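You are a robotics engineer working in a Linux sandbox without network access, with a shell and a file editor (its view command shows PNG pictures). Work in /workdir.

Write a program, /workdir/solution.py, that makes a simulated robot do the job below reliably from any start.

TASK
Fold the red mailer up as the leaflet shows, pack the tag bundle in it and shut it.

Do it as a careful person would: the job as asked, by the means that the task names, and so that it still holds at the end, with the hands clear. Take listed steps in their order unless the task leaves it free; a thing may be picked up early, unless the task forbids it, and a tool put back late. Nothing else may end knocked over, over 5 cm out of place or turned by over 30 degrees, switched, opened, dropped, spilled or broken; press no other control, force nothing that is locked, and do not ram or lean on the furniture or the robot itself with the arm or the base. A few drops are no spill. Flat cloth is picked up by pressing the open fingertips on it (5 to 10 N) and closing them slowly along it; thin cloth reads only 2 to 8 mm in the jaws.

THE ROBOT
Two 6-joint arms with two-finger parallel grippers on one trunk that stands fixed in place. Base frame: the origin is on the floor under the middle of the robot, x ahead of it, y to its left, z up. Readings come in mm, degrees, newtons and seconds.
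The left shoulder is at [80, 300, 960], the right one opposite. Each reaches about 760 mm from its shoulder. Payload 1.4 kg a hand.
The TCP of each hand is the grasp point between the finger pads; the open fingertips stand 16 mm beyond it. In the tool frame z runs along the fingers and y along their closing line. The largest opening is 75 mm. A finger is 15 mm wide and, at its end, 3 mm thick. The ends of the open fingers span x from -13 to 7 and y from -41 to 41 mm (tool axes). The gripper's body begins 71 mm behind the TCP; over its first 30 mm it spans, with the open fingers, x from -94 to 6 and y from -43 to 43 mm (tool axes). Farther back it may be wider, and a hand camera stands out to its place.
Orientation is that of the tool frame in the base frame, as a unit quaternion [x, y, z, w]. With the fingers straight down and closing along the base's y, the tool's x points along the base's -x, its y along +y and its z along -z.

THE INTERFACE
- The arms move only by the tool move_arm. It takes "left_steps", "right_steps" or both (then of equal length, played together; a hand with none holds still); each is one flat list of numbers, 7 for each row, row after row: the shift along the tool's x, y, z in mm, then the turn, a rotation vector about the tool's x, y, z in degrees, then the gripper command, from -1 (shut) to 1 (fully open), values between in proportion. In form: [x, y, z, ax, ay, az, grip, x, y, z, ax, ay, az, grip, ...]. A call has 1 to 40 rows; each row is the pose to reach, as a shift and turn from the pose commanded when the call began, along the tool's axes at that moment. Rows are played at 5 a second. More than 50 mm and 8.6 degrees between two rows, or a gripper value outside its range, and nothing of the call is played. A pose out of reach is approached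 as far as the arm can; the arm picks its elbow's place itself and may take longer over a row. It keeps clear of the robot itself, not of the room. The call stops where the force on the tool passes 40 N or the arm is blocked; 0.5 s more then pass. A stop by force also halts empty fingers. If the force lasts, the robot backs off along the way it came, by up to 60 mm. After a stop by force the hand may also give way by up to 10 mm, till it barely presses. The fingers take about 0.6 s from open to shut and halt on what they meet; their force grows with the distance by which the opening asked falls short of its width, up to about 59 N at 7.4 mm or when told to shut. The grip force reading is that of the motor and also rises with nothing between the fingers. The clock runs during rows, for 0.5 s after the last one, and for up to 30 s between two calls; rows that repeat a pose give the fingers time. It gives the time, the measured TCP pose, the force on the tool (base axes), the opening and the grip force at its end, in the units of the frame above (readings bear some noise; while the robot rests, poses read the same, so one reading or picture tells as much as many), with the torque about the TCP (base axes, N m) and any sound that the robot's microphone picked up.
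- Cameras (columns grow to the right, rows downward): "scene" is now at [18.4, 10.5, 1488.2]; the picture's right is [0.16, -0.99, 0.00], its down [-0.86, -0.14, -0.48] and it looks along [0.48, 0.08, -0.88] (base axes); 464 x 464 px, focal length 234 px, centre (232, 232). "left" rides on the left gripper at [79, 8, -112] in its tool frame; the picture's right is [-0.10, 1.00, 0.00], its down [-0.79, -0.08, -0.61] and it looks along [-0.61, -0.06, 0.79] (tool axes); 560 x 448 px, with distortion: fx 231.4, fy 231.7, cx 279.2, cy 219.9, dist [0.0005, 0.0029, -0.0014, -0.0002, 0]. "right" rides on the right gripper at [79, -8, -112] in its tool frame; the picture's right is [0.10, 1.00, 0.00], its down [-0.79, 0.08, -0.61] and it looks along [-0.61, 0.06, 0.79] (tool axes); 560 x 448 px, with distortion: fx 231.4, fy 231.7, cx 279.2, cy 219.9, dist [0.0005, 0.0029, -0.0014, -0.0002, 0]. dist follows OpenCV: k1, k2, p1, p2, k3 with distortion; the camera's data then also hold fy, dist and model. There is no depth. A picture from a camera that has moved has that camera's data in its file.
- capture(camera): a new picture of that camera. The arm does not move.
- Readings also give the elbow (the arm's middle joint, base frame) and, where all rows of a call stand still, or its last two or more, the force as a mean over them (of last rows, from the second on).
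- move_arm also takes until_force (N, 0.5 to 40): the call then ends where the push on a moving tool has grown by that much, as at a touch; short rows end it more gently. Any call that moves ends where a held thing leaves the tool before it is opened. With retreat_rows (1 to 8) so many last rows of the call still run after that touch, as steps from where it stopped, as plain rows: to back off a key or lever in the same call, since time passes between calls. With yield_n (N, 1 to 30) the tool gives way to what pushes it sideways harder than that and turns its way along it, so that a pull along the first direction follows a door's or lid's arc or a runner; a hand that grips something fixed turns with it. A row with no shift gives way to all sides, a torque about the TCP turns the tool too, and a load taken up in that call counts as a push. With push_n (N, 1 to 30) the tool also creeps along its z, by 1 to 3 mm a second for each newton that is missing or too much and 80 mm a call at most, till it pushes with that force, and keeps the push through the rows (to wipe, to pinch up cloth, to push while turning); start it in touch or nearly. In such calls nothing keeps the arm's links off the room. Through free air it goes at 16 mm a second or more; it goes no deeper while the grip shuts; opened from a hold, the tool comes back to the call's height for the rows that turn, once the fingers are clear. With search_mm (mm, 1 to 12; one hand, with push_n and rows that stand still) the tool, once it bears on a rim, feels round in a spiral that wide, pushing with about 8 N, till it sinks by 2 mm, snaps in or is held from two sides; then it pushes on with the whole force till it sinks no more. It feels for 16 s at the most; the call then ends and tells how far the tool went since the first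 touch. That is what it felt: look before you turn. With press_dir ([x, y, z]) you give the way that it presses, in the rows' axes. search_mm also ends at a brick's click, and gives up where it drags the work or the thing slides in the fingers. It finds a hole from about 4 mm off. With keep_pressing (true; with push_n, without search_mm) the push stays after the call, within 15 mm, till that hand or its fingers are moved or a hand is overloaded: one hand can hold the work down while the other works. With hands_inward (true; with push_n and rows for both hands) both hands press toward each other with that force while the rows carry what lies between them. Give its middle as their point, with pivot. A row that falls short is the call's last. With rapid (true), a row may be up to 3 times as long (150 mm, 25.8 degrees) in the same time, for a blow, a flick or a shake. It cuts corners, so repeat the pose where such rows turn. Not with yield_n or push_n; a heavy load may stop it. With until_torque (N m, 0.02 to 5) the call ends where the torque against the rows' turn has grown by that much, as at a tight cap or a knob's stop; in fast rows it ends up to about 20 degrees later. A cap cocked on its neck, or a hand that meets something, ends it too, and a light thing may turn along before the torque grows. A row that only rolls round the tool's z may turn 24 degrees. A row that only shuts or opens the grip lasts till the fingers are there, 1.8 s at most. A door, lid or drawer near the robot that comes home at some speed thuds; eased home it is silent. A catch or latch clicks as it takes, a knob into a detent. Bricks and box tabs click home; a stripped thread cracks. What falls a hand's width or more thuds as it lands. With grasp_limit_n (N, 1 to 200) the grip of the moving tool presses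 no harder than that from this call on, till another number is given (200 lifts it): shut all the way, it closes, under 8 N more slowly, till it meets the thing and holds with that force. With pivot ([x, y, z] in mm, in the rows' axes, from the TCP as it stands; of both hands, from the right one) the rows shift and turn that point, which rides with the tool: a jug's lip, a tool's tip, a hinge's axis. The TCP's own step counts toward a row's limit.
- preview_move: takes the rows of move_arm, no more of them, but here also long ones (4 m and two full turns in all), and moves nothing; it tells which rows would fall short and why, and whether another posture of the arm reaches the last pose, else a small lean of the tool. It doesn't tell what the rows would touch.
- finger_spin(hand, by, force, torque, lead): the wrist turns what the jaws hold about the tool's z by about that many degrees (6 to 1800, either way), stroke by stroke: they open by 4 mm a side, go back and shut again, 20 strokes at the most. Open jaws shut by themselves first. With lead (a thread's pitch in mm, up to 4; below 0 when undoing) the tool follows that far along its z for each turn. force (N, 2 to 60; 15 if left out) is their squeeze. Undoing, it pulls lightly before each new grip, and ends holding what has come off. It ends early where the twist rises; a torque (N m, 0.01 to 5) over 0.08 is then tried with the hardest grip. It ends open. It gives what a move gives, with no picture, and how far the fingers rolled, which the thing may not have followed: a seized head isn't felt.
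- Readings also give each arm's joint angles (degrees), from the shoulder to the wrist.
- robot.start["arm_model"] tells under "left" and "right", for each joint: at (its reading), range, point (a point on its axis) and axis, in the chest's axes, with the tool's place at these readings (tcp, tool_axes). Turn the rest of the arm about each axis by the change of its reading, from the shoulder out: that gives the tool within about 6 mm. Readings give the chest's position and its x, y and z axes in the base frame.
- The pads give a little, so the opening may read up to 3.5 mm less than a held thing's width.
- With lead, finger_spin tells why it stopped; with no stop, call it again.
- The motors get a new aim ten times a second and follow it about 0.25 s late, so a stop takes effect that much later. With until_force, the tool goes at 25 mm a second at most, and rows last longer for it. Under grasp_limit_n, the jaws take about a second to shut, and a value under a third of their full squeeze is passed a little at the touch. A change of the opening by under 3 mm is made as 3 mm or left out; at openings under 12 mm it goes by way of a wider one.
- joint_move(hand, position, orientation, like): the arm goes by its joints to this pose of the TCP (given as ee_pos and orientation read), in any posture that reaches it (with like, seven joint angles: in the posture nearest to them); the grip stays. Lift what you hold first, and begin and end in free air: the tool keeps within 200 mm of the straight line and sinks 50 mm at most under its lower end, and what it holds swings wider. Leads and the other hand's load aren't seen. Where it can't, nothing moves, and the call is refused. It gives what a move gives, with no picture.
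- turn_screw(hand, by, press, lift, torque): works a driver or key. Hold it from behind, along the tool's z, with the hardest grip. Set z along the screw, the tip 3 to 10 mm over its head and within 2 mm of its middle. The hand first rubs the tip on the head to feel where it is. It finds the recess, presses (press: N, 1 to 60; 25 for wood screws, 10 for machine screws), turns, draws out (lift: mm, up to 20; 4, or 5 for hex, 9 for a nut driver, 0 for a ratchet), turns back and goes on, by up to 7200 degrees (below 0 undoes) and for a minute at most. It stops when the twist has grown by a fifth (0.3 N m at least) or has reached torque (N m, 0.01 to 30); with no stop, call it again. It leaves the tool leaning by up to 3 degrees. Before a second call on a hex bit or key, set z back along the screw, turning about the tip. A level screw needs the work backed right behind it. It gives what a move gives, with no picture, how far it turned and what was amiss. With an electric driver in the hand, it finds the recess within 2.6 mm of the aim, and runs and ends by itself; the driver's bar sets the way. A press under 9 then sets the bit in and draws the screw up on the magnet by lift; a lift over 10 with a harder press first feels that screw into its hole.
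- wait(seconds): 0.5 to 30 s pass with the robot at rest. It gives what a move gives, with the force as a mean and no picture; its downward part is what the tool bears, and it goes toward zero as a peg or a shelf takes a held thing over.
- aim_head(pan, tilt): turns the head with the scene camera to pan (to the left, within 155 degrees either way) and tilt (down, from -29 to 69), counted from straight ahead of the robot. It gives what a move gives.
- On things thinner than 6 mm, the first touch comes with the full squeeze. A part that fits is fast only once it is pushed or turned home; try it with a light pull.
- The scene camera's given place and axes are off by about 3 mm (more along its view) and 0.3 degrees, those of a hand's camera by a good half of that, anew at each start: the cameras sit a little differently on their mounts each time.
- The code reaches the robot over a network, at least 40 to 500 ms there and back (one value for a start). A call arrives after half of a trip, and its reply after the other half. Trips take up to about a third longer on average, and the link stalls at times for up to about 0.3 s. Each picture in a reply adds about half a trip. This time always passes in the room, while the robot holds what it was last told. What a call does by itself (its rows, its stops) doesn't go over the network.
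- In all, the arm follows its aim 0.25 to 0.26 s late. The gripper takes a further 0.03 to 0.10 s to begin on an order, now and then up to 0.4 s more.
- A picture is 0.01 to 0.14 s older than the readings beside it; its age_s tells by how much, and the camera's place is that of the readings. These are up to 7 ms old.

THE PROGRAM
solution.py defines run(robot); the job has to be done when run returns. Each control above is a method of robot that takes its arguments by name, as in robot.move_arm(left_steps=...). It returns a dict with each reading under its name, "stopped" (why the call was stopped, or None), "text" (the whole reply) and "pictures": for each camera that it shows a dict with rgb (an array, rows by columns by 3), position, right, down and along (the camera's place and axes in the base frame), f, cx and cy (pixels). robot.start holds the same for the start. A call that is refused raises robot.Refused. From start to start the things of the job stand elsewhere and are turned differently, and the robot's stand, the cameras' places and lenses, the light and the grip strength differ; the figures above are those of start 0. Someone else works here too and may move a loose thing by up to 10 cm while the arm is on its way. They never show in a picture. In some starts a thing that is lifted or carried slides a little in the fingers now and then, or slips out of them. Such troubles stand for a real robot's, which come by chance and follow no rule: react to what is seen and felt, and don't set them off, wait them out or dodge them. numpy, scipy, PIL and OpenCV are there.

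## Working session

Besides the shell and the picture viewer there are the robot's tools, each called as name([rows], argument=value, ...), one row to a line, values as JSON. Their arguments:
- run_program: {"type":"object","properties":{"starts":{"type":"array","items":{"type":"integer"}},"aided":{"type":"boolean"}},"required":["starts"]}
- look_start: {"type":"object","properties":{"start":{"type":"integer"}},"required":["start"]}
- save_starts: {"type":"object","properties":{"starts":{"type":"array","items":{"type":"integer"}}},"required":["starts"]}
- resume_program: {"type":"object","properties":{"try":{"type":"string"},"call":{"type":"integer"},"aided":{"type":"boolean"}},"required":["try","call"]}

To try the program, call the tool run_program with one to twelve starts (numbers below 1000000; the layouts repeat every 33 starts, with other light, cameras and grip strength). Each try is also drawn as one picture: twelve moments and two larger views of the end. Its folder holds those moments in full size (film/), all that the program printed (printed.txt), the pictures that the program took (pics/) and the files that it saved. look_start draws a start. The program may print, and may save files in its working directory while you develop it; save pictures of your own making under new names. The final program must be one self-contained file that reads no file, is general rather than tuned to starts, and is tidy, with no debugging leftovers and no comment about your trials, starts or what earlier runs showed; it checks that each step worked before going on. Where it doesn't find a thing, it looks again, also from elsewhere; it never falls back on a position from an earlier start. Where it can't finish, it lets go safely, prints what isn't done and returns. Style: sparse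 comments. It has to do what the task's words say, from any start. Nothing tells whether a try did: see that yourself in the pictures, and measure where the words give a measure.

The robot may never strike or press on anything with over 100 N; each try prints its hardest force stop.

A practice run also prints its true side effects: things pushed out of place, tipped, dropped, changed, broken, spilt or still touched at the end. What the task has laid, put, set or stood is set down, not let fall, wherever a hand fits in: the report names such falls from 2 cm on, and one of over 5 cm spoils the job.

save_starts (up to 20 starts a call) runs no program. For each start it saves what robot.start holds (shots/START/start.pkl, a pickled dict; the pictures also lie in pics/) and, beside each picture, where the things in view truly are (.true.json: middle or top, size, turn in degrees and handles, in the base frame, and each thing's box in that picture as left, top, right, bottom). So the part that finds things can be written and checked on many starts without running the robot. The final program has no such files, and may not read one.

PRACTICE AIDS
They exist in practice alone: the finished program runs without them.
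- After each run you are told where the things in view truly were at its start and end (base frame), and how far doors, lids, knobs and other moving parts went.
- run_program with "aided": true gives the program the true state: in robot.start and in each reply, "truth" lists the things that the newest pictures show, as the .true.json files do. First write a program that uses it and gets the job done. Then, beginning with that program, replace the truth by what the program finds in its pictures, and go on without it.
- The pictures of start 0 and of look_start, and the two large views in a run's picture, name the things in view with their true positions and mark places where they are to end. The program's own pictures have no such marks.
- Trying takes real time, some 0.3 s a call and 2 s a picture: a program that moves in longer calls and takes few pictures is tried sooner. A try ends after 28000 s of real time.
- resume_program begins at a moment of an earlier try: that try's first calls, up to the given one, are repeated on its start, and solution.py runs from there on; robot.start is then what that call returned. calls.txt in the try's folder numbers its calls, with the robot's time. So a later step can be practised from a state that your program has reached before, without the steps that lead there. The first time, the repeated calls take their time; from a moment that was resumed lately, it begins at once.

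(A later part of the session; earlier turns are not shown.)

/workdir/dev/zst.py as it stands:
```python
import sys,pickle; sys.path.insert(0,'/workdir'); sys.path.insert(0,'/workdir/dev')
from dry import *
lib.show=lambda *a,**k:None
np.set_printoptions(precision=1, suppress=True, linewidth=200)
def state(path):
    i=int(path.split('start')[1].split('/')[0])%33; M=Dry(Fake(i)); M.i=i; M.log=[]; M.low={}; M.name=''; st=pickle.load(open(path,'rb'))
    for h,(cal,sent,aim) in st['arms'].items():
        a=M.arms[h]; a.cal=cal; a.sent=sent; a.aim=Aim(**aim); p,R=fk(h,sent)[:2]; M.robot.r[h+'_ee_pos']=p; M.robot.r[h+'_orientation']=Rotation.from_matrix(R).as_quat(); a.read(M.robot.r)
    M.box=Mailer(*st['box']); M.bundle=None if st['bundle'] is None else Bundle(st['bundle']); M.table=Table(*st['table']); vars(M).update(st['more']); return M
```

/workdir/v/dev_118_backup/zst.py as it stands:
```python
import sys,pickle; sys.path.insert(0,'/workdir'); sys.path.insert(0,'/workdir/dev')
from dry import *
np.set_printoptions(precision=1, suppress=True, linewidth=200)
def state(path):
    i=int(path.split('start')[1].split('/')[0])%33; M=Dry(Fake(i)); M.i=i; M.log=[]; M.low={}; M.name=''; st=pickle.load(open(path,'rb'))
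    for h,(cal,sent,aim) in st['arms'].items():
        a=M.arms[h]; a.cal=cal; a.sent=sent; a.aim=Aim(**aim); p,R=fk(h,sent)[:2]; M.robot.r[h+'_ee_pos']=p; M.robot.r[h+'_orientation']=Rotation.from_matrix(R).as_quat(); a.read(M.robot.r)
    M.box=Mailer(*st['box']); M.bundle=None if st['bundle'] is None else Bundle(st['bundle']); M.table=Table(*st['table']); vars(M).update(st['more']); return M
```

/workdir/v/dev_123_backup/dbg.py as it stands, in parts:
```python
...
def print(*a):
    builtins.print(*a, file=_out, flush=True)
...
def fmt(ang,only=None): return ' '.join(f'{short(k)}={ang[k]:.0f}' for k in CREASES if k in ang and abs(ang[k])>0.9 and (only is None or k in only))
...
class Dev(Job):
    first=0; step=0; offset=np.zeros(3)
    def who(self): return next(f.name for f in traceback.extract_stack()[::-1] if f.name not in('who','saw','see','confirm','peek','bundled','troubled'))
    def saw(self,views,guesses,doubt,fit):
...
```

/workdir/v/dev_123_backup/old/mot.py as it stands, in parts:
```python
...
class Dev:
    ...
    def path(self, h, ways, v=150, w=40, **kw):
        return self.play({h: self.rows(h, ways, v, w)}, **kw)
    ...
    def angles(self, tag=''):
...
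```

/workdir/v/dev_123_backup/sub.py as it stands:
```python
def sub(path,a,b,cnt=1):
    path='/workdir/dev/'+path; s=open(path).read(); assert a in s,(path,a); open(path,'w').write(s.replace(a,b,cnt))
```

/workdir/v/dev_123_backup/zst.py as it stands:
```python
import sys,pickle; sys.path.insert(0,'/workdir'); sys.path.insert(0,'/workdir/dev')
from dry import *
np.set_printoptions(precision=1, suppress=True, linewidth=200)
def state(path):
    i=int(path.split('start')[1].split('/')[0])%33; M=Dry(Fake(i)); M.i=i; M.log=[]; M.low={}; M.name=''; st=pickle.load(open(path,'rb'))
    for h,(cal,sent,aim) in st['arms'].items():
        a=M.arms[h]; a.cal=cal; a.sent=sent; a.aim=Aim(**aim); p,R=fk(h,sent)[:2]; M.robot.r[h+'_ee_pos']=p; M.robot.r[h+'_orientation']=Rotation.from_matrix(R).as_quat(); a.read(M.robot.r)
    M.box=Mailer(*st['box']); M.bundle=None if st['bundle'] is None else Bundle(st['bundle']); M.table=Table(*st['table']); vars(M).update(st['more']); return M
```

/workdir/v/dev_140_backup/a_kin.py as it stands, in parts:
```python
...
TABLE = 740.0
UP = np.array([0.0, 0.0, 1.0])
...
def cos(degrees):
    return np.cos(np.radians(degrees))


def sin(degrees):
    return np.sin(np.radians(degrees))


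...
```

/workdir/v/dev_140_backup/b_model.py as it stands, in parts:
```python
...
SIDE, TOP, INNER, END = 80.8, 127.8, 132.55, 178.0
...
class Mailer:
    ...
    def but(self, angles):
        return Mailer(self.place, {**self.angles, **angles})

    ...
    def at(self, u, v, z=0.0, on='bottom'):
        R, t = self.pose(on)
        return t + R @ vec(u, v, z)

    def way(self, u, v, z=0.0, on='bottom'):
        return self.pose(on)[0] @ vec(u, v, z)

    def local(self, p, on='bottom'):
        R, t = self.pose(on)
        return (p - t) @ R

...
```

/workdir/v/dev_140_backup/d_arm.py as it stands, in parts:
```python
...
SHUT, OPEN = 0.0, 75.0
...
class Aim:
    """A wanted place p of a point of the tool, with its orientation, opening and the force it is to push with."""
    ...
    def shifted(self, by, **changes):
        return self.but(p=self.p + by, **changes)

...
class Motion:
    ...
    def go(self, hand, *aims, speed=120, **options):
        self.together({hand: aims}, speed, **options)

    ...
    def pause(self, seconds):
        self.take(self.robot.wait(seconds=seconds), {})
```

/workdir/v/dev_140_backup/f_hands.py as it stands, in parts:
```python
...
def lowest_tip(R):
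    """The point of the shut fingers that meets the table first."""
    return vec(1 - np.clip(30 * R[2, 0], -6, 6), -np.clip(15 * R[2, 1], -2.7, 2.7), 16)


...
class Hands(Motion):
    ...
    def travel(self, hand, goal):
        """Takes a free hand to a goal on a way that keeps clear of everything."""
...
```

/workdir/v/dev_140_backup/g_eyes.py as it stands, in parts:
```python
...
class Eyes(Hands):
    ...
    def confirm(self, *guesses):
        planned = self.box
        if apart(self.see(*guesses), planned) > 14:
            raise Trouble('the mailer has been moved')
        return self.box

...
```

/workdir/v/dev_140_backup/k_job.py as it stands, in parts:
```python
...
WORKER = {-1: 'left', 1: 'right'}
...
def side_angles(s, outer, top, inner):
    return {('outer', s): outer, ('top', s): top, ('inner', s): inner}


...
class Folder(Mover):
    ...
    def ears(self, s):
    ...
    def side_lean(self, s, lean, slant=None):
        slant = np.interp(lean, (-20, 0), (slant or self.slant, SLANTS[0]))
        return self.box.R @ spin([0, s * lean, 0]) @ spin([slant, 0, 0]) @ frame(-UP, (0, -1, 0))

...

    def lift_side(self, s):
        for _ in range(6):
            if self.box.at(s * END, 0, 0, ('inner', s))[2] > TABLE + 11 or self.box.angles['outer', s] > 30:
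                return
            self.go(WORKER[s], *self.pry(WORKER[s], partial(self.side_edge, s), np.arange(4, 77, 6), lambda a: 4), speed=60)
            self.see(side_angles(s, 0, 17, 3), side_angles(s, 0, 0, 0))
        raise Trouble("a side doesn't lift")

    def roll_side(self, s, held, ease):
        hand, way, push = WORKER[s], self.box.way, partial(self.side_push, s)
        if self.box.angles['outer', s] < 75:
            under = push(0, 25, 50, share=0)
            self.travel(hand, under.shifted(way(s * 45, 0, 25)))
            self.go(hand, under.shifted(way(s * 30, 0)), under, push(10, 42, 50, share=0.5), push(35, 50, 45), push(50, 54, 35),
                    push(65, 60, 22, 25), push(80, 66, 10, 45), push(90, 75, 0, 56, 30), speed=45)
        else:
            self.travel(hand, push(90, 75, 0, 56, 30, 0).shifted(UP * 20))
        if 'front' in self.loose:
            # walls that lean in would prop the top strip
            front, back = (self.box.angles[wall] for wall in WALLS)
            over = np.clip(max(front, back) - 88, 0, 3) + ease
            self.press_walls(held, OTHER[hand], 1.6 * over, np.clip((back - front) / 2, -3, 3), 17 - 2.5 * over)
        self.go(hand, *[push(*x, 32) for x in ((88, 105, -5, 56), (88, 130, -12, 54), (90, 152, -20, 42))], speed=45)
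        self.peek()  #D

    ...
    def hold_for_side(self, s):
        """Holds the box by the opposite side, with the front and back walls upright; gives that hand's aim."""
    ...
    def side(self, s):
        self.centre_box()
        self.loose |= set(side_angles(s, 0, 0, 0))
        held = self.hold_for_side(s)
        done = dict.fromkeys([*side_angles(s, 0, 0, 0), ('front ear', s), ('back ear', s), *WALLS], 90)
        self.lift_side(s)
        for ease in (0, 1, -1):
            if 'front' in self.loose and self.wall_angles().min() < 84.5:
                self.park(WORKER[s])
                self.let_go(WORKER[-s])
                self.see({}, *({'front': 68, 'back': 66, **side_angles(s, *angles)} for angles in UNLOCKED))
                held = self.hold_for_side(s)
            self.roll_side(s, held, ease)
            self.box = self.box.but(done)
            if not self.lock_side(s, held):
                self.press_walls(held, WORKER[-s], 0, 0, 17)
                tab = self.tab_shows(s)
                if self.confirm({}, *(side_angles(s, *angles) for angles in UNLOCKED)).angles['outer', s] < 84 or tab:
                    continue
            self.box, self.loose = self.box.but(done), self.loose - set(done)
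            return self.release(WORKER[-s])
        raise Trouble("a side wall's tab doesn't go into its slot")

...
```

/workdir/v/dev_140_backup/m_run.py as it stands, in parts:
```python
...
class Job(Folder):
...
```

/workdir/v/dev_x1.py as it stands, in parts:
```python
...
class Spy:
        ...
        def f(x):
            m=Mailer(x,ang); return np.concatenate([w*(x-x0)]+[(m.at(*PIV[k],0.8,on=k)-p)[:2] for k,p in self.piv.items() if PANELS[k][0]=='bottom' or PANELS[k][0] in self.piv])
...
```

```bash
cd /workdir && cat > /tmp/ed.py <<'EOF'
import sys; sys.path.insert(0,'/workdir/dev')
from sub import sub
sub('k_job.py', '''    def lift_side(self, s):
        for _ in range(6):
            if self.box.at(s * END, 0, 0, ('inner', s))[2] > TABLE + 11 or self.box.angles['outer', s] > 30:
                return
''', '''    def side_tip(self, s):
        """How far out and how high the free edge of a side is."""
        return self.box.local(self.box.at(s * END, 0, 0, ('inner', s)))[::2] * (s, 1)

    def side_hooked(self, s):
        """Whether the inner wall is down behind the ears."""
        return self.box.angles['outer', s] >= 75 or all(self.side_tip(s) < (76, 35))

    def unroll_side(self, s):
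        """Strokes a side flat that has curled up outside the ears."""
        hand, R = WORKER[s], self.side_lean(s, 0)
        for _ in range(2):
            outer, top, inner = (self.box.angles[name] for name in side_angles(s, 0, 0, 0))
            if self.side_hooked(s) or (outer < 28 and top + inner < 48):
                return
            stops = [(min(self.side_tip(s)[0], 100) - 16, 38), (88, 38)] + [(130 + 31 * cos(a), 2 + 31 * sin(a)) for a in range(130, -1, -13)]
            aims = [Aim(self.box.at(s * u, 0, z), R, tip=lowest_tip(R)) for u, z in stops]
            self.travel(hand, aims[0].shifted(UP * 50))
            self.go(hand, *aims, *[aims[-1].but(push=-UP * 7)] * 3, speed=50)
            self.peek()  #D
            self.pause(4)
            self.go(hand, aims[-1], aims[-1].shifted(self.box.way(s * 40, 0, 45)), speed=70)
            self.confirm({}, *(side_angles(s, *angles) for angles in ((8, 8, 8), (20, 20, 20), (0, 0, 0))))

    def lift_side(self, s):
        for _ in range(6):
            if self.side_tip(s)[1] > 11 or self.box.angles['outer', s] > 30:
                return
''')
sub('k_job.py', '''        if self.box.angles['outer', s] < 75:
            under =''', '''        if not self.side_hooked(s):
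            under =''')
sub('k_job.py', '''        self.lift_side(s)
        for ease in (0, 1, -1):
''', '''        for ease in (0, 1, -1):
''')
sub('k_job.py', '''                held = self.hold_for_side(s)
            self.roll_side(s, held, ease)
''', '''                held = self.hold_for_side(s)
            self.unroll_side(s)
            self.lift_side(s)
            self.roll_side(s, held, ease)
''')
EOF
python3 /tmp/ed.py && cat > dev/x12.py <<'EOF'
USE_TRUTH=False; ONCE=False; PEEK=False; STOP=6; SAVE=True
def peek(self,*a):
    if self.who() in ('unroll_side',):
        self.robot.capture(camera='scene'); print('       peek',self.robot.place,fmt(self.robot.seen,self.loose))
Dev.peek=peek
_roll=Job.roll_side
def roll_side(self,s,held,ease):
    hit=self.__dict__.setdefault('hit',set())
    if s in hit: return _roll(self,s,held,ease)
    hit.add(s); kind=(int(abs(self.robot.start['right_ee_pos'][1])*10)+(s>0))%3
    print('   INJECT',s,kind); box=self.box
    if kind==0:
        push=partial(Job.side_push,self)
        self.side_push=lambda s,outer,over,lean=0,width=SHUT,reach=23,share=1.0: push(s,outer,over,lean,width,reach+(24 if reach>25 else 0),share)
        try: _roll(self,s,held,ease)
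        finally: del self.side_push
    elif kind==1:
        push=partial(Job.side_push,self)
        self.side_push=lambda s,outer,over,*a,**k: push(s,min(outer,52),over,*a,**k)
        try: _roll(self,s,held,ease)
        finally: del self.side_push
    else:
        _roll(self,s,held,ease); a=self.arms[WORKER[s]].aim.but(push=0*UP)
        self.go(WORKER[s],a.shifted(box.way(s*20,0,70)),speed=80); self.pause(1)
Dev.roll_side=roll_side
EOF
sed -i "s/if f.name not in('who','saw'/if f.name not in('who','saw'/" dev/dbg.py
./mk.sh dev/x12.py && sed -n '/def side(self, s)/,/a side wall/p' dev/k_job.py && ls runs | tail -3 && ls runs/136*/state5.pk runs/13*/state6.pk 2>/dev/null | tail -8
```

```text
    def side(self, s):
        self.centre_box()
        self.loose |= set(side_angles(s, 0, 0, 0))
        held = self.hold_for_side(s)
        done = dict.fromkeys([*side_angles(s, 0, 0, 0), ('front ear', s), ('back ear', s), *WALLS], 90)
        for ease in (0, 1, -1):
            if 'front' in self.loose and self.wall_angles().min() < 84.5:
                self.park(WORKER[s])
                self.let_go(WORKER[-s])
                self.see({}, *({'front': 68, 'back': 66, **side_angles(s, *angles)} for angles in UNLOCKED))
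                held = self.hold_for_side(s)
            self.unroll_side(s)
            self.lift_side(s)
            self.roll_side(s, held, ease)
            self.box = self.box.but(done)
            if not self.lock_side(s, held):
                self.press_walls(held, WORKER[-s], 0, 0, 17)
                tab = self.tab_shows(s)
                if self.confirm({}, *(side_angles(s, *angles) for angles in UNLOCKED)).angles['outer', s] < 84 or tab:
                    continue
            self.box, self.loose = self.box.but(done), self.loose - set(done)
            return self.release(WORKER[-s])
        raise Trouble("a side wall's tab doesn't go into its slot")
141_start3524
141_start3560
141_start3596
runs/130_start2566/state6.pk
runs/138_start2730/state6.pk
runs/138_start2733/state6.pk
runs/138_start2743/state6.pk
runs/138_start2763/state6.pk
runs/138_start2785/state6.pk
runs/138_start2792/state6.pk
```

```bash
cd /workdir && cat > dev/zun.py <<'EOF'
import sys; sys.path.insert(0,'/workdir/dev')
from zst import *
lib.print=lambda *a:None
for path in sys.argv[1:]:
  s=1 if 'state5' in path else -1
  for ang in ((52,47,58),(11,94,39)):
    M=state(path)
    try:
        M.loose|=set(lib.side_angles(s,0,0,0)); held=M.hold_for_side(s); M.box=M.box.but(lib.side_angles(s,*ang)); M.low={}; M.log=[]
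        M.confirm=lambda *g:setattr(M,'box',M.box.but(g[1])) if g else M.box
        M.unroll_side(s); r='ok '+' '.join(M.log)
    except Exception as e: r=f'FAIL {e!r} '+'<'.join(f.name for f in traceback.extract_tb(e.__traceback__)[::-1][:4])+str(M.gaps)
    builtins.print(path,M.box.place,ang,r,'; '.join(f'{" ".join(k[1:])} {v:.0f}' for k,v in M.low.items()),flush=True)
EOF
timeout 100 python3 dev/zun.py runs/138_start2730/state[56].pk runs/138_start2792/state[56].pk runs/138_start2763/state[56].pk 2>&1 | cut -c1-330
```

```text
runs/138_start2730/state5.pk [412.7  74.4 -90.1] (52, 47, 58) ok  
runs/138_start2730/state5.pk [412.7  74.4 -90.1] (11, 94, 39) ok  
runs/138_start2730/state6.pk [413.2  75.1 -89.5] (52, 47, 58) ok  
runs/138_start2730/state6.pk [413.2  75.1 -89.5] (11, 94, 39) ok  
runs/138_start2792/state5.pk [480.5  73.8 -90. ] (52, 47, 58) ok  
runs/138_start2792/state5.pk [480.5  73.8 -90. ] (11, 94, 39) ok  
runs/138_start2792/state6.pk [474.6  73.8 -88.8] (52, 47, 58) ok  
runs/138_start2792/state6.pk [474.6  73.8 -88.8] (11, 94, 39) ok  
runs/138_start2763/state5.pk [410.5  74.6 -90.2] (52, 47, 58) ok  
runs/138_start2763/state5.pk [410.5  74.6 -90.2] (11, 94, 39) ok  
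runs/138_start2763/state6.pk [410.8  75.1 -89.6] (52, 47, 58) ok  
runs/138_start2763/state6.pk [410.8  75.1 -89.6] (11, 94, 39) ok  
```

run_program(starts=[2838,2839,2840,2841,2844,2845,2858,2862], aided=true)

```text
start 2838: the program ran to its end; ended at 1159 s after 642 calls; force stops 0; side effects: none; picture: runs/142_start2838/film.png
truly, at the start (base frame, mm): red mailer middle [353.0, 194.0, 741.0], turned -73.0 degrees; tag bundle middle [480.0, -62.0, 751.0], turned -123.0 degrees; red mailer inside top [357.0, 195.0, 742.0], turned -73.0 degrees; red mailer left front ear middle [260.0, 268.0, 741.0], turned to -0.0 degrees (shut 90.0, open 0.0); red mailer left outer wall middle [323.0, 294.0, 741.0], turned to -0.0 degrees (shut 90.0, open 0.0); red mailer left wall top middle [316.0, 319.0, 741.0], turned to -0.0 degrees (shut 90.0, open 0.0); red mailer left inner wall middle [308.0, 343.0, 741.0], turned to 0.0 degrees (shut 90.0, open 0.0); red mailer front wall middle [287.0, 174.0, 741.0], turned to 0.0 degrees (shut 90.0, open 0.0); red mailer left back ear middle [390.0, 307.0, 741.0], turned to 0.0 degrees (shut 90.0, open 0.0); red mailer back wall middle [420.0, 214.0, 741.0], turned to -0.0 degrees (shut 90.0, open 0.0); red mailer left lid wing middle [461.0, 320.0, 741.0], turned to 0.0 degrees (shut 90.0, open 0.0); red mailer right front ear middle [317.0, 81.0, 741.0], turned to -0.0 degrees (shut 90.0, open 0.0); red mailer lid middle [485.0, 234.0, 741.0], turned to -0.0 degrees (shut 90.0, open 0.0); red mailer right outer wall middle [383.0, 94.0, 741.0], turned to -0.0 degrees (shut 90.0, open 0.0); red mailer right back ear middle [446.0, 120.0, 741.0], turned to 0.0 degrees (shut 90.0, open 0.0); red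 mailer right wall top middle [391.0, 69.0, 741.0], turned to -0.0 degrees (shut 90.0, open 0.0)
truly, at the end (base frame, mm): red mailer middle [388.0, 67.0, 741.0], turned -90.0 degrees; tag bundle middle [281.0, -129.0, 751.0], turned 24.0 degrees; red mailer inside top [392.0, 67.0, 742.0], turned -90.0 degrees; red mailer left inner wall middle [388.0, 192.0, 785.0], turned to 3.7 degrees (shut 90.0, open 0.0); red mailer left wall top middle [388.0, 192.0, 760.0], turned to 67.8 degrees (shut 90.0, open 0.0); red mailer left lid wing middle [451.0, 157.0, 832.0], turned to 0.1 degrees (shut 90.0, open 0.0); red mailer left outer wall middle [388.0, 170.0, 749.0], turned to 20.2 degrees (shut 90.0, open 0.0); red mailer left front ear middle [362.0, 147.0, 762.0], turned to 87.8 degrees (shut 90.0, open 0.0); red mailer left back ear middle [416.0, 145.0, 763.0], turned to 91.0 degrees (shut 90.0, open 0.0)
truly, parts that move: red mailer left front ear turns from 90 (shut) to 0 (open) degrees: -0 at the start, -1.3 to 123.6 on the way, 87.8 at the end; red mailer left outer wall turns from 90 (shut) to 0 (open) degrees: -0 at the start, -3.8 to 90.6 on the way, 20.2 at the end; red mailer left wall top turns from 90 (shut) to 0 (open) degrees: -0 at the start, -0 to 166.7 on the way, 67.8 at the end; red mailer left inner wall turns from 90 (shut) to 0 (open) degrees: 0 at the start, -43.6 to 46.6 on the way, 3.7 at the end; red mailer front wall turns from 90 (shut) to 0 (open) degrees: 0 at the start, 0 to 91.7 on the way, 91 at the end; red mailer left back ear turns from 90 (shut) to 0 (open) degrees: 0 at the start, -5 to 116.8 on the way, 91 at the end; red mailer back wall turns from 90 (shut) to 0 (open) degrees: -0 at the start, -0 to 140.9 on the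 way, 87.8 at the end; red mailer left lid wing turns from 90 (shut) to 0 (open) degrees: 0 at the start, 0 to 0.1 on the way, 0.1 at the end

start 2839: the program ran to its end; ended at 576 s after 319 calls; force stops 0; side effects: none; picture: runs/142_start2839/film.png
truly, at the start (base frame, mm): red mailer middle [489.0, 232.0, 741.0], turned -101.0 degrees; tag bundle middle [594.0, -22.0, 751.0], turned -15.0 degrees; red mailer inside top [493.0, 231.0, 742.0], turned -101.0 degrees; red mailer front wall middle [421.0, 245.0, 741.0], turned to 0.0 degrees (shut 90.0, open 0.0); red mailer left front ear middle [441.0, 341.0, 741.0], turned to -0.0 degrees (shut 90.0, open 0.0); red mailer right front ear middle [403.0, 149.0, 741.0], turned to -0.0 degrees (shut 90.0, open 0.0); red mailer left outer wall middle [509.0, 334.0, 741.0], turned to -0.0 degrees (shut 90.0, open 0.0); red mailer right outer wall middle [469.0, 129.0, 741.0], turned to -0.0 degrees (shut 90.0, open 0.0); red mailer left wall top middle [514.0, 360.0, 741.0], turned to -0.0 degrees (shut 90.0, open 0.0); red mailer right wall top middle [464.0, 104.0, 741.0], turned to -0.0 degrees (shut 90.0, open 0.0); red mailer left inner wall middle [519.0, 384.0, 741.0], turned to 0.0 degrees (shut 90.0, open 0.0); red mailer back wall middle [557.0, 218.0, 741.0], turned to -0.0 degrees (shut 90.0, open 0.0); red mailer right inner wall middle [459.0, 79.0, 741.0], turned to 0.0 degrees (shut 90.0, open 0.0); red mailer left back ear middle [574.0, 315.0, 741.0], turned to 0.0 degrees (shut 90.0, open 0.0); red mailer right back ear middle [536.0, 123.0, 741.0], turned to 0.0 degrees (shut 90.0, open 0.0); red mailer lid middle [624.0, 205.0, 741.0], turned to -0.0 degrees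 (shut 90.0, open 0.0)
truly, at the end (base frame, mm): red mailer middle [438.0, 62.0, 741.0], turned -54.0 degrees; tag bundle middle [598.0, -107.0, 751.0], turned 24.0 degrees; red mailer inside top [441.0, 64.0, 742.0], turned -54.0 degrees; red mailer left inner wall middle [347.0, 188.0, 742.0], turned to -0.0 degrees (shut 90.0, open 0.0); red mailer left lid wing middle [480.0, 202.0, 802.0], turned to 0.1 degrees (shut 90.0, open 0.0); red mailer left wall top middle [362.0, 168.0, 742.0], turned to 0.6 degrees (shut 90.0, open 0.0); red mailer left back ear middle [429.0, 152.0, 770.0], turned to 90.6 degrees (shut 90.0, open 0.0); red mailer left outer wall middle [377.0, 147.0, 741.0], turned to 0.8 degrees (shut 90.0, open 0.0)
truly, parts that move: red mailer front wall turns from 90 (shut) to 0 (open) degrees: 0 at the start, 0 to 89.1 on the way, 55.8 at the end; red mailer left front ear turns from 90 (shut) to 0 (open) degrees: -0 at the start, -0.8 to 138.6 on the way, 88.8 at the end; red mailer right front ear turns from 90 (shut) to 0 (open) degrees: -0 at the start, -0.8 to 93.1 on the way, 86.7 at the end; red mailer left outer wall turns from 90 (shut) to 0 (open) degrees: -0 at the start, -0.1 to 1 on the way, 0.8 at the end; red mailer right outer wall turns from 90 (shut) to 0 (open) degrees: -0 at the start, -4.5 to 76.7 on the way, 20.4 at the end; red mailer left wall top turns from 90 (shut) to 0 (open) degrees: -0 at the start, -0 to 0.6 on the way, 0.6 at the end; red mailer right wall top turns from 90 (shut) to 0 (open) degrees: -0 at the start, -0 to 98.7 on the way, 56 at the end; red mailer left inner wall turns from 90 (shut) to 0 (open) degrees: 0 at the start, 0 to 0 on the way, -0 at the end

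start 2840: the program ran to its end; ended at 1257 s after 598 calls; force stops 0; side effects: none; picture: runs/142_start2840/film.png
truly, at the start (base frame, mm): red mailer middle [465.0, 103.0, 741.0], turned 27.0 degrees; tag bundle middle [714.0, -44.0, 751.0], turned 168.0 degrees; red mailer inside top [463.0, 106.0, 742.0], turned 27.0 degrees; red mailer left lid wing middle [322.0, 186.0, 741.0], turned to 0.0 degrees (shut 90.0, open 0.0); red mailer left back ear middle [347.0, 119.0, 741.0], turned to 0.0 degrees (shut 90.0, open 0.0); red mailer lid middle [402.0, 226.0, 741.0], turned to -0.0 degrees (shut 90.0, open 0.0); red mailer back wall middle [433.0, 165.0, 741.0], turned to -0.0 degrees (shut 90.0, open 0.0); red mailer tuck flap middle [373.0, 284.0, 741.0], turned to -0.0 degrees (shut 90.0, open 0.0); red mailer left outer wall middle [372.0, 55.0, 741.0], turned to -0.0 degrees (shut 90.0, open 0.0); red mailer left wall top middle [349.0, 44.0, 741.0], turned to -0.0 degrees (shut 90.0, open 0.0); red mailer left inner wall middle [327.0, 32.0, 741.0], turned to -0.0 degrees (shut 90.0, open 0.0); red mailer right lid wing middle [481.0, 268.0, 741.0], turned to 0.0 degrees (shut 90.0, open 0.0); red mailer right back ear middle [521.0, 208.0, 741.0], turned to 0.0 degrees (shut 90.0, open 0.0); red mailer left front ear middle [409.0, -2.0, 741.0], turned to -0.0 degrees (shut 90.0, open 0.0); red mailer front wall middle [497.0, 41.0, 741.0], turned to 0.0 degrees (shut 90.0, open 0.0); red mailer right outer wall middle [558.0, 150.0, 741.0], turned to -0.0 degrees (shut 90.0, open 0.0)
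truly, at the end (base frame, mm): red mailer middle [400.0, 98.0, 741.0], turned -90.0 degrees; tag bundle middle [607.0, -72.0, 751.0], turned 168.0 degrees; red mailer inside top [404.0, 98.0, 742.0], turned -90.0 degrees; red mailer left inner wall middle [400.0, 223.0, 784.0], turned to 8.7 degrees (shut 90.0, open 0.0); red mailer left wall top middle [400.0, 223.0, 759.0], turned to 63.1 degrees (shut 90.0, open 0.0); red mailer left lid wing middle [461.0, 187.0, 832.0], turned to 0.1 degrees (shut 90.0, open 0.0); red mailer left outer wall middle [400.0, 201.0, 749.0], turned to 19.0 degrees (shut 90.0, open 0.0); red mailer left front ear middle [374.0, 177.0, 762.0], turned to 87.5 degrees (shut 90.0, open 0.0); red mailer left back ear middle [427.0, 177.0, 763.0], turned to 87.7 degrees (shut 90.0, open 0.0)
truly, parts that move: red mailer left lid wing turns from 90 (shut) to 0 (open) degrees: 0 at the start, 0 to 0.1 on the way, 0.1 at the end; red mailer left back ear turns from 90 (shut) to 0 (open) degrees: 0 at the start, -2.3 to 112.2 on the way, 87.7 at the end; red mailer lid turns from 90 (shut) to 0 (open) degrees: -0 at the start, -43.2 to 39.8 on the way, -18.2 at the end; red mailer back wall turns from 90 (shut) to 0 (open) degrees: -0 at the start, -0 to 139 on the way, 89.6 at the end; red mailer tuck flap turns from 90 (shut) to 0 (open) degrees: -0 at the start, -0 to 5.7 on the way, 0.9 at the end; red mailer left outer wall turns from 90 (shut) to 0 (open) degrees: -0 at the start, -3.7 to 90.6 on the way, 19 at the end; red mailer left wall top turns from 90 (shut) to 0 (open) degrees: -0 at the start, -0 to 167 on the way, 63.1 at the end; red mailer left inner wall turns from 90 (shut) to 0 (open) degrees: -0 at the start, -46.3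 to 41.6 on the way, 8.7 at the end

start 2841: the program ran to its end; ended at 1420 s after 764 calls; force stops 1, the hardest at 40 N; side effects: none; picture: runs/142_start2841/film.png
truly, at the start (base frame, mm): red mailer middle [401.0, 114.0, 741.0], turned -94.0 degrees; tag bundle middle [529.0, -128.0, 751.0], turned 156.0 degrees; red mailer inside top [405.0, 114.0, 742.0], turned -94.0 degrees; red mailer left front ear middle [341.0, 217.0, 741.0], turned to -0.0 degrees (shut 90.0, open 0.0); red mailer left outer wall middle [409.0, 218.0, 741.0], turned to -0.0 degrees (shut 90.0, open 0.0); red mailer front wall middle [332.0, 119.0, 741.0], turned to 0.0 degrees (shut 90.0, open 0.0); red mailer left wall top middle [411.0, 244.0, 741.0], turned to -0.0 degrees (shut 90.0, open 0.0); red mailer left inner wall middle [413.0, 269.0, 741.0], turned to 0.0 degrees (shut 90.0, open 0.0); red mailer left back ear middle [476.0, 207.0, 741.0], turned to 0.0 degrees (shut 90.0, open 0.0); red mailer back wall middle [470.0, 109.0, 741.0], turned to -0.0 degrees (shut 90.0, open 0.0); red mailer right front ear middle [326.0, 22.0, 741.0], turned to -0.0 degrees (shut 90.0, open 0.0); red mailer right outer wall middle [393.0, 10.0, 741.0], turned to -0.0 degrees (shut 90.0, open 0.0); red mailer left lid wing middle [547.0, 193.0, 741.0], turned to 0.0 degrees (shut 90.0, open 0.0); red mailer right wall top middle [391.0, -16.0, 741.0], turned to -0.0 degrees (shut 90.0, open 0.0); red mailer lid middle [539.0, 104.0, 741.0], turned to -0.0 degrees (shut 90.0, open 0.0); red mailer right back ear middle [461.0, 12.0, 741.0], turned to 0.0 degrees (shut 90.0, open 0.0)
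truly, at the end (base frame, mm): red mailer middle [425.0, 70.0, 741.0], turned -98.0 degrees; tag bundle middle [576.0, -151.0, 751.0], turned -90.0 degrees; red mailer inside top [429.0, 70.0, 742.0], turned -98.0 degrees; red mailer left inner wall middle [447.0, 224.0, 742.0], turned to 0.4 degrees (shut 90.0, open 0.0); red mailer left front ear middle [401.0, 152.0, 768.0], turned to 92.6 degrees (shut 90.0, open 0.0); red mailer left outer wall middle [440.0, 174.0, 741.0], turned to 0.7 degrees (shut 90.0, open 0.0)
truly, parts that move: red mailer left front ear turns from 90 (shut) to 0 (open) degrees: -0 at the start, -1 to 129.6 on the way, 92.6 at the end; red mailer left outer wall turns from 90 (shut) to 0 (open) degrees: -0 at the start, -0 to 2.4 on the way, 0.7 at the end; red mailer front wall turns from 90 (shut) to 0 (open) degrees: 0 at the start, 0 to 92.5 on the way, 69.3 at the end; red mailer left wall top turns from 90 (shut) to 0 (open) degrees: -0 at the start, -0.5 to 0.4 on the way, -0.4 at the end; red mailer left inner wall turns from 90 (shut) to 0 (open) degrees: 0 at the start, 0 to 0.5 on the way, 0.4 at the end; red mailer left back ear turns from 90 (shut) to 0 (open) degrees: 0 at the start, -4.9 to 125.7 on the way, 87.7 at the end; red mailer back wall turns from 90 (shut) to 0 (open) degrees: -0 at the start, -0 to 140.9 on the way, 67.9 at the end; red mailer right front ear turns from 90 (shut) to 0 (open) degrees: -0 at the start, -1 to 93.2 on the way, 89.1 at the end

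start 2844: the program ran to its end; ended at 1535 s after 886 calls; force stops 0; side effects: none; picture: runs/142_start2844/film.png
truly, at the start (base frame, mm): red mailer middle [513.0, 269.0, 741.0], turned 49.0 degrees; tag bundle middle [513.0, 0.0, 751.0], turned -33.0 degrees; red mailer inside top [510.0, 271.0, 742.0], turned 49.0 degrees; red mailer left lid wing middle [349.0, 294.0, 741.0], turned to 0.0 degrees (shut 90.0, open 0.0); red mailer left back ear middle [397.0, 240.0, 741.0], turned to 0.0 degrees (shut 90.0, open 0.0); red mailer tuck flap middle [361.0, 403.0, 741.0], turned to -0.0 degrees (shut 90.0, open 0.0); red mailer lid middle [410.0, 360.0, 741.0], turned to -0.0 degrees (shut 90.0, open 0.0); red mailer back wall middle [461.0, 315.0, 741.0], turned to -0.0 degrees (shut 90.0, open 0.0); red mailer left inner wall middle [410.0, 152.0, 741.0], turned to 0.0 degrees (shut 90.0, open 0.0); red mailer left wall top middle [427.0, 171.0, 741.0], turned to -0.0 degrees (shut 90.0, open 0.0); red mailer left outer wall middle [444.0, 191.0, 741.0], turned to -0.0 degrees (shut 90.0, open 0.0); red mailer left front ear middle [499.0, 151.0, 741.0], turned to -0.0 degrees (shut 90.0, open 0.0); red mailer right back ear middle [527.0, 387.0, 741.0], turned to 0.0 degrees (shut 90.0, open 0.0); red mailer front wall middle [565.0, 223.0, 741.0], turned to 0.0 degrees (shut 90.0, open 0.0); red mailer right outer wall middle [582.0, 347.0, 741.0], turned to -0.0 degrees (shut 90.0, open 0.0); red mailer right wall top middle [599.0, 367.0, 741.0], turned to -0.0 degrees (shut 90.0, open 0.0)
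truly, at the end (base frame, mm): red mailer middle [402.0, 88.0, 741.0], turned -94.0 degrees; tag bundle middle [553.0, -109.0, 751.0], turned 90.0 degrees; red mailer inside top [406.0, 88.0, 742.0], turned -94.0 degrees; red mailer left inner wall middle [414.0, 243.0, 742.0], turned to 0.1 degrees (shut 90.0, open 0.0); red mailer left front ear middle [372.0, 168.0, 768.0], turned to 93.0 degrees (shut 90.0, open 0.0); red mailer left outer wall middle [410.0, 192.0, 741.0], turned to 0.9 degrees (shut 90.0, open 0.0); red mailer left back ear middle [445.0, 165.0, 769.0], turned to 86.2 degrees (shut 90.0, open 0.0); red mailer left lid wing middle [504.0, 170.0, 819.0], turned to 0.1 degrees (shut 90.0, open 0.0)
truly, parts that move: red mailer left lid wing turns from 90 (shut) to 0 (open) degrees: 0 at the start, 0 to 0.1 on the way, 0.1 at the end; red mailer left back ear turns from 90 (shut) to 0 (open) degrees: 0 at the start, -3 to 126 on the way, 86.2 at the end; red mailer tuck flap turns from 90 (shut) to 0 (open) degrees: -0 at the start, -0 to 5.8 on the way, 0.9 at the end; red mailer lid turns from 90 (shut) to 0 (open) degrees: -0 at the start, -44.1 to 43.4 on the way, -17.1 at the end; red mailer back wall turns from 90 (shut) to 0 (open) degrees: -0 at the start, -0 to 139.6 on the way, 65.9 at the end; red mailer left inner wall turns from 90 (shut) to 0 (open) degrees: 0 at the start, 0 to 0.3 on the way, 0.1 at the end; red mailer left wall top turns from 90 (shut) to 0 (open) degrees: -0 at the start, -0.2 to 0.3 on the way, -0.1 at the end; red mailer left outer wall turns from 90 (shut) to 0 (open) degrees: -0 at the start, -0 to 2.3 on the way, 0.9 at the end

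start 2845: the program ran to its end; ended at 1019 s after 586 calls; force stops 1, the hardest at 42 N; side effects: none; picture: runs/142_start2845/film.png
truly, at the start (base frame, mm): red mailer middle [412.0, -82.0, 741.0], turned -98.0 degrees; tag bundle middle [615.0, -256.0, 751.0], turned 4.0 degrees; red mailer inside top [416.0, -83.0, 742.0], turned -98.0 degrees; red mailer left front ear middle [359.0, 24.0, 741.0], turned to -0.0 degrees (shut 90.0, open 0.0); red mailer front wall middle [344.0, -72.0, 741.0], turned to 0.0 degrees (shut 90.0, open 0.0); red mailer right inner wall middle [391.0, -236.0, 741.0], turned to 0.0 degrees (shut 90.0, open 0.0); red mailer right front ear middle [332.0, -169.0, 741.0], turned to -0.0 degrees (shut 90.0, open 0.0); red mailer left outer wall middle [427.0, 21.0, 741.0], turned to -0.0 degrees (shut 90.0, open 0.0); red mailer right wall top middle [394.0, -211.0, 741.0], turned to -0.0 degrees (shut 90.0, open 0.0); red mailer left wall top middle [431.0, 47.0, 741.0], turned to -0.0 degrees (shut 90.0, open 0.0); red mailer left inner wall middle [434.0, 72.0, 741.0], turned to 0.0 degrees (shut 90.0, open 0.0); red mailer right outer wall middle [398.0, -186.0, 741.0], turned to -0.0 degrees (shut 90.0, open 0.0); red mailer right back ear middle [466.0, -188.0, 741.0], turned to 0.0 degrees (shut 90.0, open 0.0); red mailer left back ear middle [493.0, 5.0, 741.0], turned to 0.0 degrees (shut 90.0, open 0.0); red mailer back wall middle [481.0, -92.0, 741.0], turned to -0.0 degrees (shut 90.0, open 0.0); red mailer right lid wing middle [538.0, -190.0, 741.0], turned to 0.0 degrees (shut 90.0, open 0.0)
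truly, at the end (base frame, mm): red mailer middle [375.0, 19.0, 741.0], turned -77.0 degrees; tag bundle middle [615.0, -256.0, 751.0], turned 4.0 degrees; red mailer inside top [379.0, 20.0, 742.0], turned -77.0 degrees; red mailer left inner wall middle [344.0, 155.0, 774.0], turned to 40.9 degrees (shut 90.0, open 0.0); red mailer left wall top middle [346.0, 145.0, 752.0], turned to 16.0 degrees (shut 90.0, open 0.0); red mailer left outer wall middle [352.0, 120.0, 746.0], turned to 11.7 degrees (shut 90.0, open 0.0)
truly, parts that move: red mailer left front ear turns from 90 (shut) to 0 (open) degrees: -0 at the start, -1.2 to 141.9 on the way, 74.8 at the end; red mailer front wall turns from 90 (shut) to 0 (open) degrees: 0 at the start, 0 to 92.7 on the way, 68.6 at the end; red mailer right inner wall turns from 90 (shut) to 0 (open) degrees: 0 at the start, -0.2 to 114.9 on the way, 62.5 at the end; red mailer right front ear turns from 90 (shut) to 0 (open) degrees: -0 at the start, -1.2 to 121.8 on the way, 92.6 at the end; red mailer left outer wall turns from 90 (shut) to 0 (open) degrees: -0 at the start, -0.2 to 91.3 on the way, 11.7 at the end; red mailer right wall top turns from 90 (shut) to 0 (open) degrees: -0 at the start, -2.2 to 103.1 on the way, 54.1 at the end; red mailer left wall top turns from 90 (shut) to 0 (open) degrees: -0 at the start, -7.6 to 87.9 on the way, 16 at the end; red mailer left inner wall turns from 90 (shut) to 0 (open) degrees: 0 at the start, 0 to 136.6 on the way, 40.9 at the end

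start 2858: the program ran to its end; ended at 1437 s after 878 calls; force stops 0; side effects: none; picture: runs/142_start2858/film.png
truly, at the start (base frame, mm): red mailer middle [564.0, 176.0, 741.0], turned 66.0 degrees; tag bundle middle [598.0, -95.0, 751.0], turned 145.0 degrees; red mailer inside top [560.0, 178.0, 742.0], turned 66.0 degrees; red mailer tuck flap middle [379.0, 261.0, 741.0], turned to -0.0 degrees (shut 90.0, open 0.0); red mailer left lid wing middle [400.0, 153.0, 741.0], turned to 0.0 degrees (shut 90.0, open 0.0); red mailer lid middle [438.0, 233.0, 741.0], turned to -0.0 degrees (shut 90.0, open 0.0); red mailer left back ear middle [461.0, 115.0, 741.0], turned to 0.0 degrees (shut 90.0, open 0.0); red mailer back wall middle [500.0, 205.0, 741.0], turned to -0.0 degrees (shut 90.0, open 0.0); red mailer right lid wing middle [474.0, 315.0, 741.0], turned to 0.0 degrees (shut 90.0, open 0.0); red mailer left outer wall middle [520.0, 81.0, 741.0], turned to -0.0 degrees (shut 90.0, open 0.0); red mailer right back ear middle [542.0, 293.0, 741.0], turned to 0.0 degrees (shut 90.0, open 0.0); red mailer left wall top middle [510.0, 58.0, 741.0], turned to 0.0 degrees (shut 90.0, open 0.0); red mailer left inner wall middle [499.0, 35.0, 741.0], turned to 0.0 degrees (shut 90.0, open 0.0); red mailer right outer wall middle [607.0, 272.0, 741.0], turned to -0.0 degrees (shut 90.0, open 0.0); red mailer left front ear middle [585.0, 59.0, 741.0], turned to -0.0 degrees (shut 90.0, open 0.0); red mailer right wall top middle [617.0, 295.0, 741.0], turned to -0.0 degrees (shut 90.0, open 0.0)
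truly, at the end (base frame, mm): red mailer middle [483.0, 99.0, 741.0], turned -99.0 degrees; tag bundle middle [655.0, -130.0, 751.0], turned 180.0 degrees; red mailer inside top [487.0, 99.0, 742.0], turned -99.0 degrees; red mailer left inner wall middle [506.0, 253.0, 742.0], turned to 0.2 degrees (shut 90.0, open 0.0); red mailer left front ear middle [460.0, 182.0, 768.0], turned to 92.1 degrees (shut 90.0, open 0.0)
truly, parts that move: red mailer tuck flap turns from 90 (shut) to 0 (open) degrees: -0 at the start, -0 to 5.5 on the way, 0.8 at the end; red mailer left lid wing turns from 90 (shut) to 0 (open) degrees: 0 at the start, 0 to 0 on the way, -0 at the end; red mailer lid turns from 90 (shut) to 0 (open) degrees: -0 at the start, -44.3 to 23 on the way, -14.8 at the end; red mailer left back ear turns from 90 (shut) to 0 (open) degrees: 0 at the start, -3.1 to 130.6 on the way, 90.9 at the end; red mailer back wall turns from 90 (shut) to 0 (open) degrees: -0 at the start, -0.1 to 139.6 on the way, 66.5 at the end; red mailer right lid wing turns from 90 (shut) to 0 (open) degrees: 0 at the start, 0 to 0.1 on the way, -0 at the end; red mailer left outer wall turns from 90 (shut) to 0 (open) degrees: -0 at the start, -0 to 2.4 on the way, 1 at the end; red mailer right back ear turns from 90 (shut) to 0 (open) degrees: 0 at the start, -3.1 to 108.9 on the way, 70.9 at the end

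start 2862: the program ran to its end; ended at 668 s after 378 calls; force stops 0; side effects: none; picture: runs/142_start2862/film.png
truly, at the start (base frame, mm): red mailer middle [335.0, 23.0, 741.0], turned -57.0 degrees; tag bundle middle [492.0, -140.0, 751.0], turned -151.0 degrees; red mailer inside top [339.0, 25.0, 742.0], turned -57.0 degrees; red mailer left back ear middle [338.0, 142.0, 741.0], turned to 0.0 degrees (shut 90.0, open 0.0); red mailer left outer wall middle [278.0, 110.0, 741.0], turned to -0.0 degrees (shut 90.0, open 0.0); red mailer left wall top middle [263.0, 131.0, 741.0], turned to -0.0 degrees (shut 90.0, open 0.0); red mailer left inner wall middle [250.0, 152.0, 741.0], turned to -0.0 degrees (shut 90.0, open 0.0); red mailer back wall middle [393.0, 61.0, 741.0], turned to -0.0 degrees (shut 90.0, open 0.0); red mailer left front ear middle [225.0, 67.0, 741.0], turned to -0.0 degrees (shut 90.0, open 0.0); red mailer left lid wing middle [402.0, 174.0, 741.0], turned to 0.0 degrees (shut 90.0, open 0.0); red mailer right inner wall middle [421.0, -107.0, 741.0], turned to 0.0 degrees (shut 90.0, open 0.0); red mailer right front ear middle [333.0, -96.0, 741.0], turned to -0.0 degrees (shut 90.0, open 0.0); red mailer front wall middle [278.0, -15.0, 741.0], turned to 0.0 degrees (shut 90.0, open 0.0); red mailer lid middle [450.0, 99.0, 741.0], turned to -0.0 degrees (shut 90.0, open 0.0); red mailer right wall top middle [407.0, -86.0, 741.0], turned to -0.0 degrees (shut 90.0, open 0.0); red mailer right outer wall middle [393.0, -64.0, 741.0], turned to -0.0 degrees (shut 90.0, open 0.0)
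truly, at the end (base frame, mm): red mailer middle [427.0, 63.0, 741.0], turned -83.0 degrees; tag bundle middle [554.0, -228.0, 751.0], turned 179.0 degrees; red mailer inside top [431.0, 63.0, 742.0], turned -83.0 degrees; red mailer left inner wall middle [408.0, 217.0, 744.0], turned to 0.0 degrees (shut 90.0, open 0.0); red mailer left wall top middle [411.0, 192.0, 743.0], turned to 0.4 degrees (shut 90.0, open 0.0); red mailer left front ear middle [373.0, 146.0, 768.0], turned to 57.6 degrees (shut 90.0, open 0.0); red mailer left outer wall middle [414.0, 167.0, 742.0], turned to 2.0 degrees (shut 90.0, open 0.0); red mailer left lid wing middle [511.0, 163.0, 819.0], turned to 0.1 degrees (shut 90.0, open 0.0); red mailer left back ear middle [455.0, 153.0, 768.0], turned to 68.0 degrees (shut 90.0, open 0.0)
truly, parts that move: red mailer left back ear turns from 90 (shut) to 0 (open) degrees: 0 at the start, -1.7 to 88.7 on the way, 68 at the end; red mailer left outer wall turns from 90 (shut) to 0 (open) degrees: -0 at the start, -0 to 13 on the way, 2 at the end; red mailer left wall top turns from 90 (shut) to 0 (open) degrees: -0 at the start, -0 to 0.4 on the way, 0.4 at the end; red mailer left inner wall turns from 90 (shut) to 0 (open) degrees: -0 at the start, -0 to -0 on the way, 0 at the end; red mailer back wall turns from 90 (shut) to 0 (open) degrees: -0 at the start, -0 to 138.7 on the way, 65.6 at the end; red mailer left front ear turns from 90 (shut) to 0 (open) degrees: -0 at the start, -0.7 to 94.2 on the way, 57.6 at the end; red mailer left lid wing turns from 90 (shut) to 0 (open) degrees: 0 at the start, 0 to 0.1 on the way, 0.1 at the end; red mailer right inner wall turns from 90 (shut) to 0 (open) degrees: 0 at the start, 0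 to 83.9 on the way, 47.5 at the end
```

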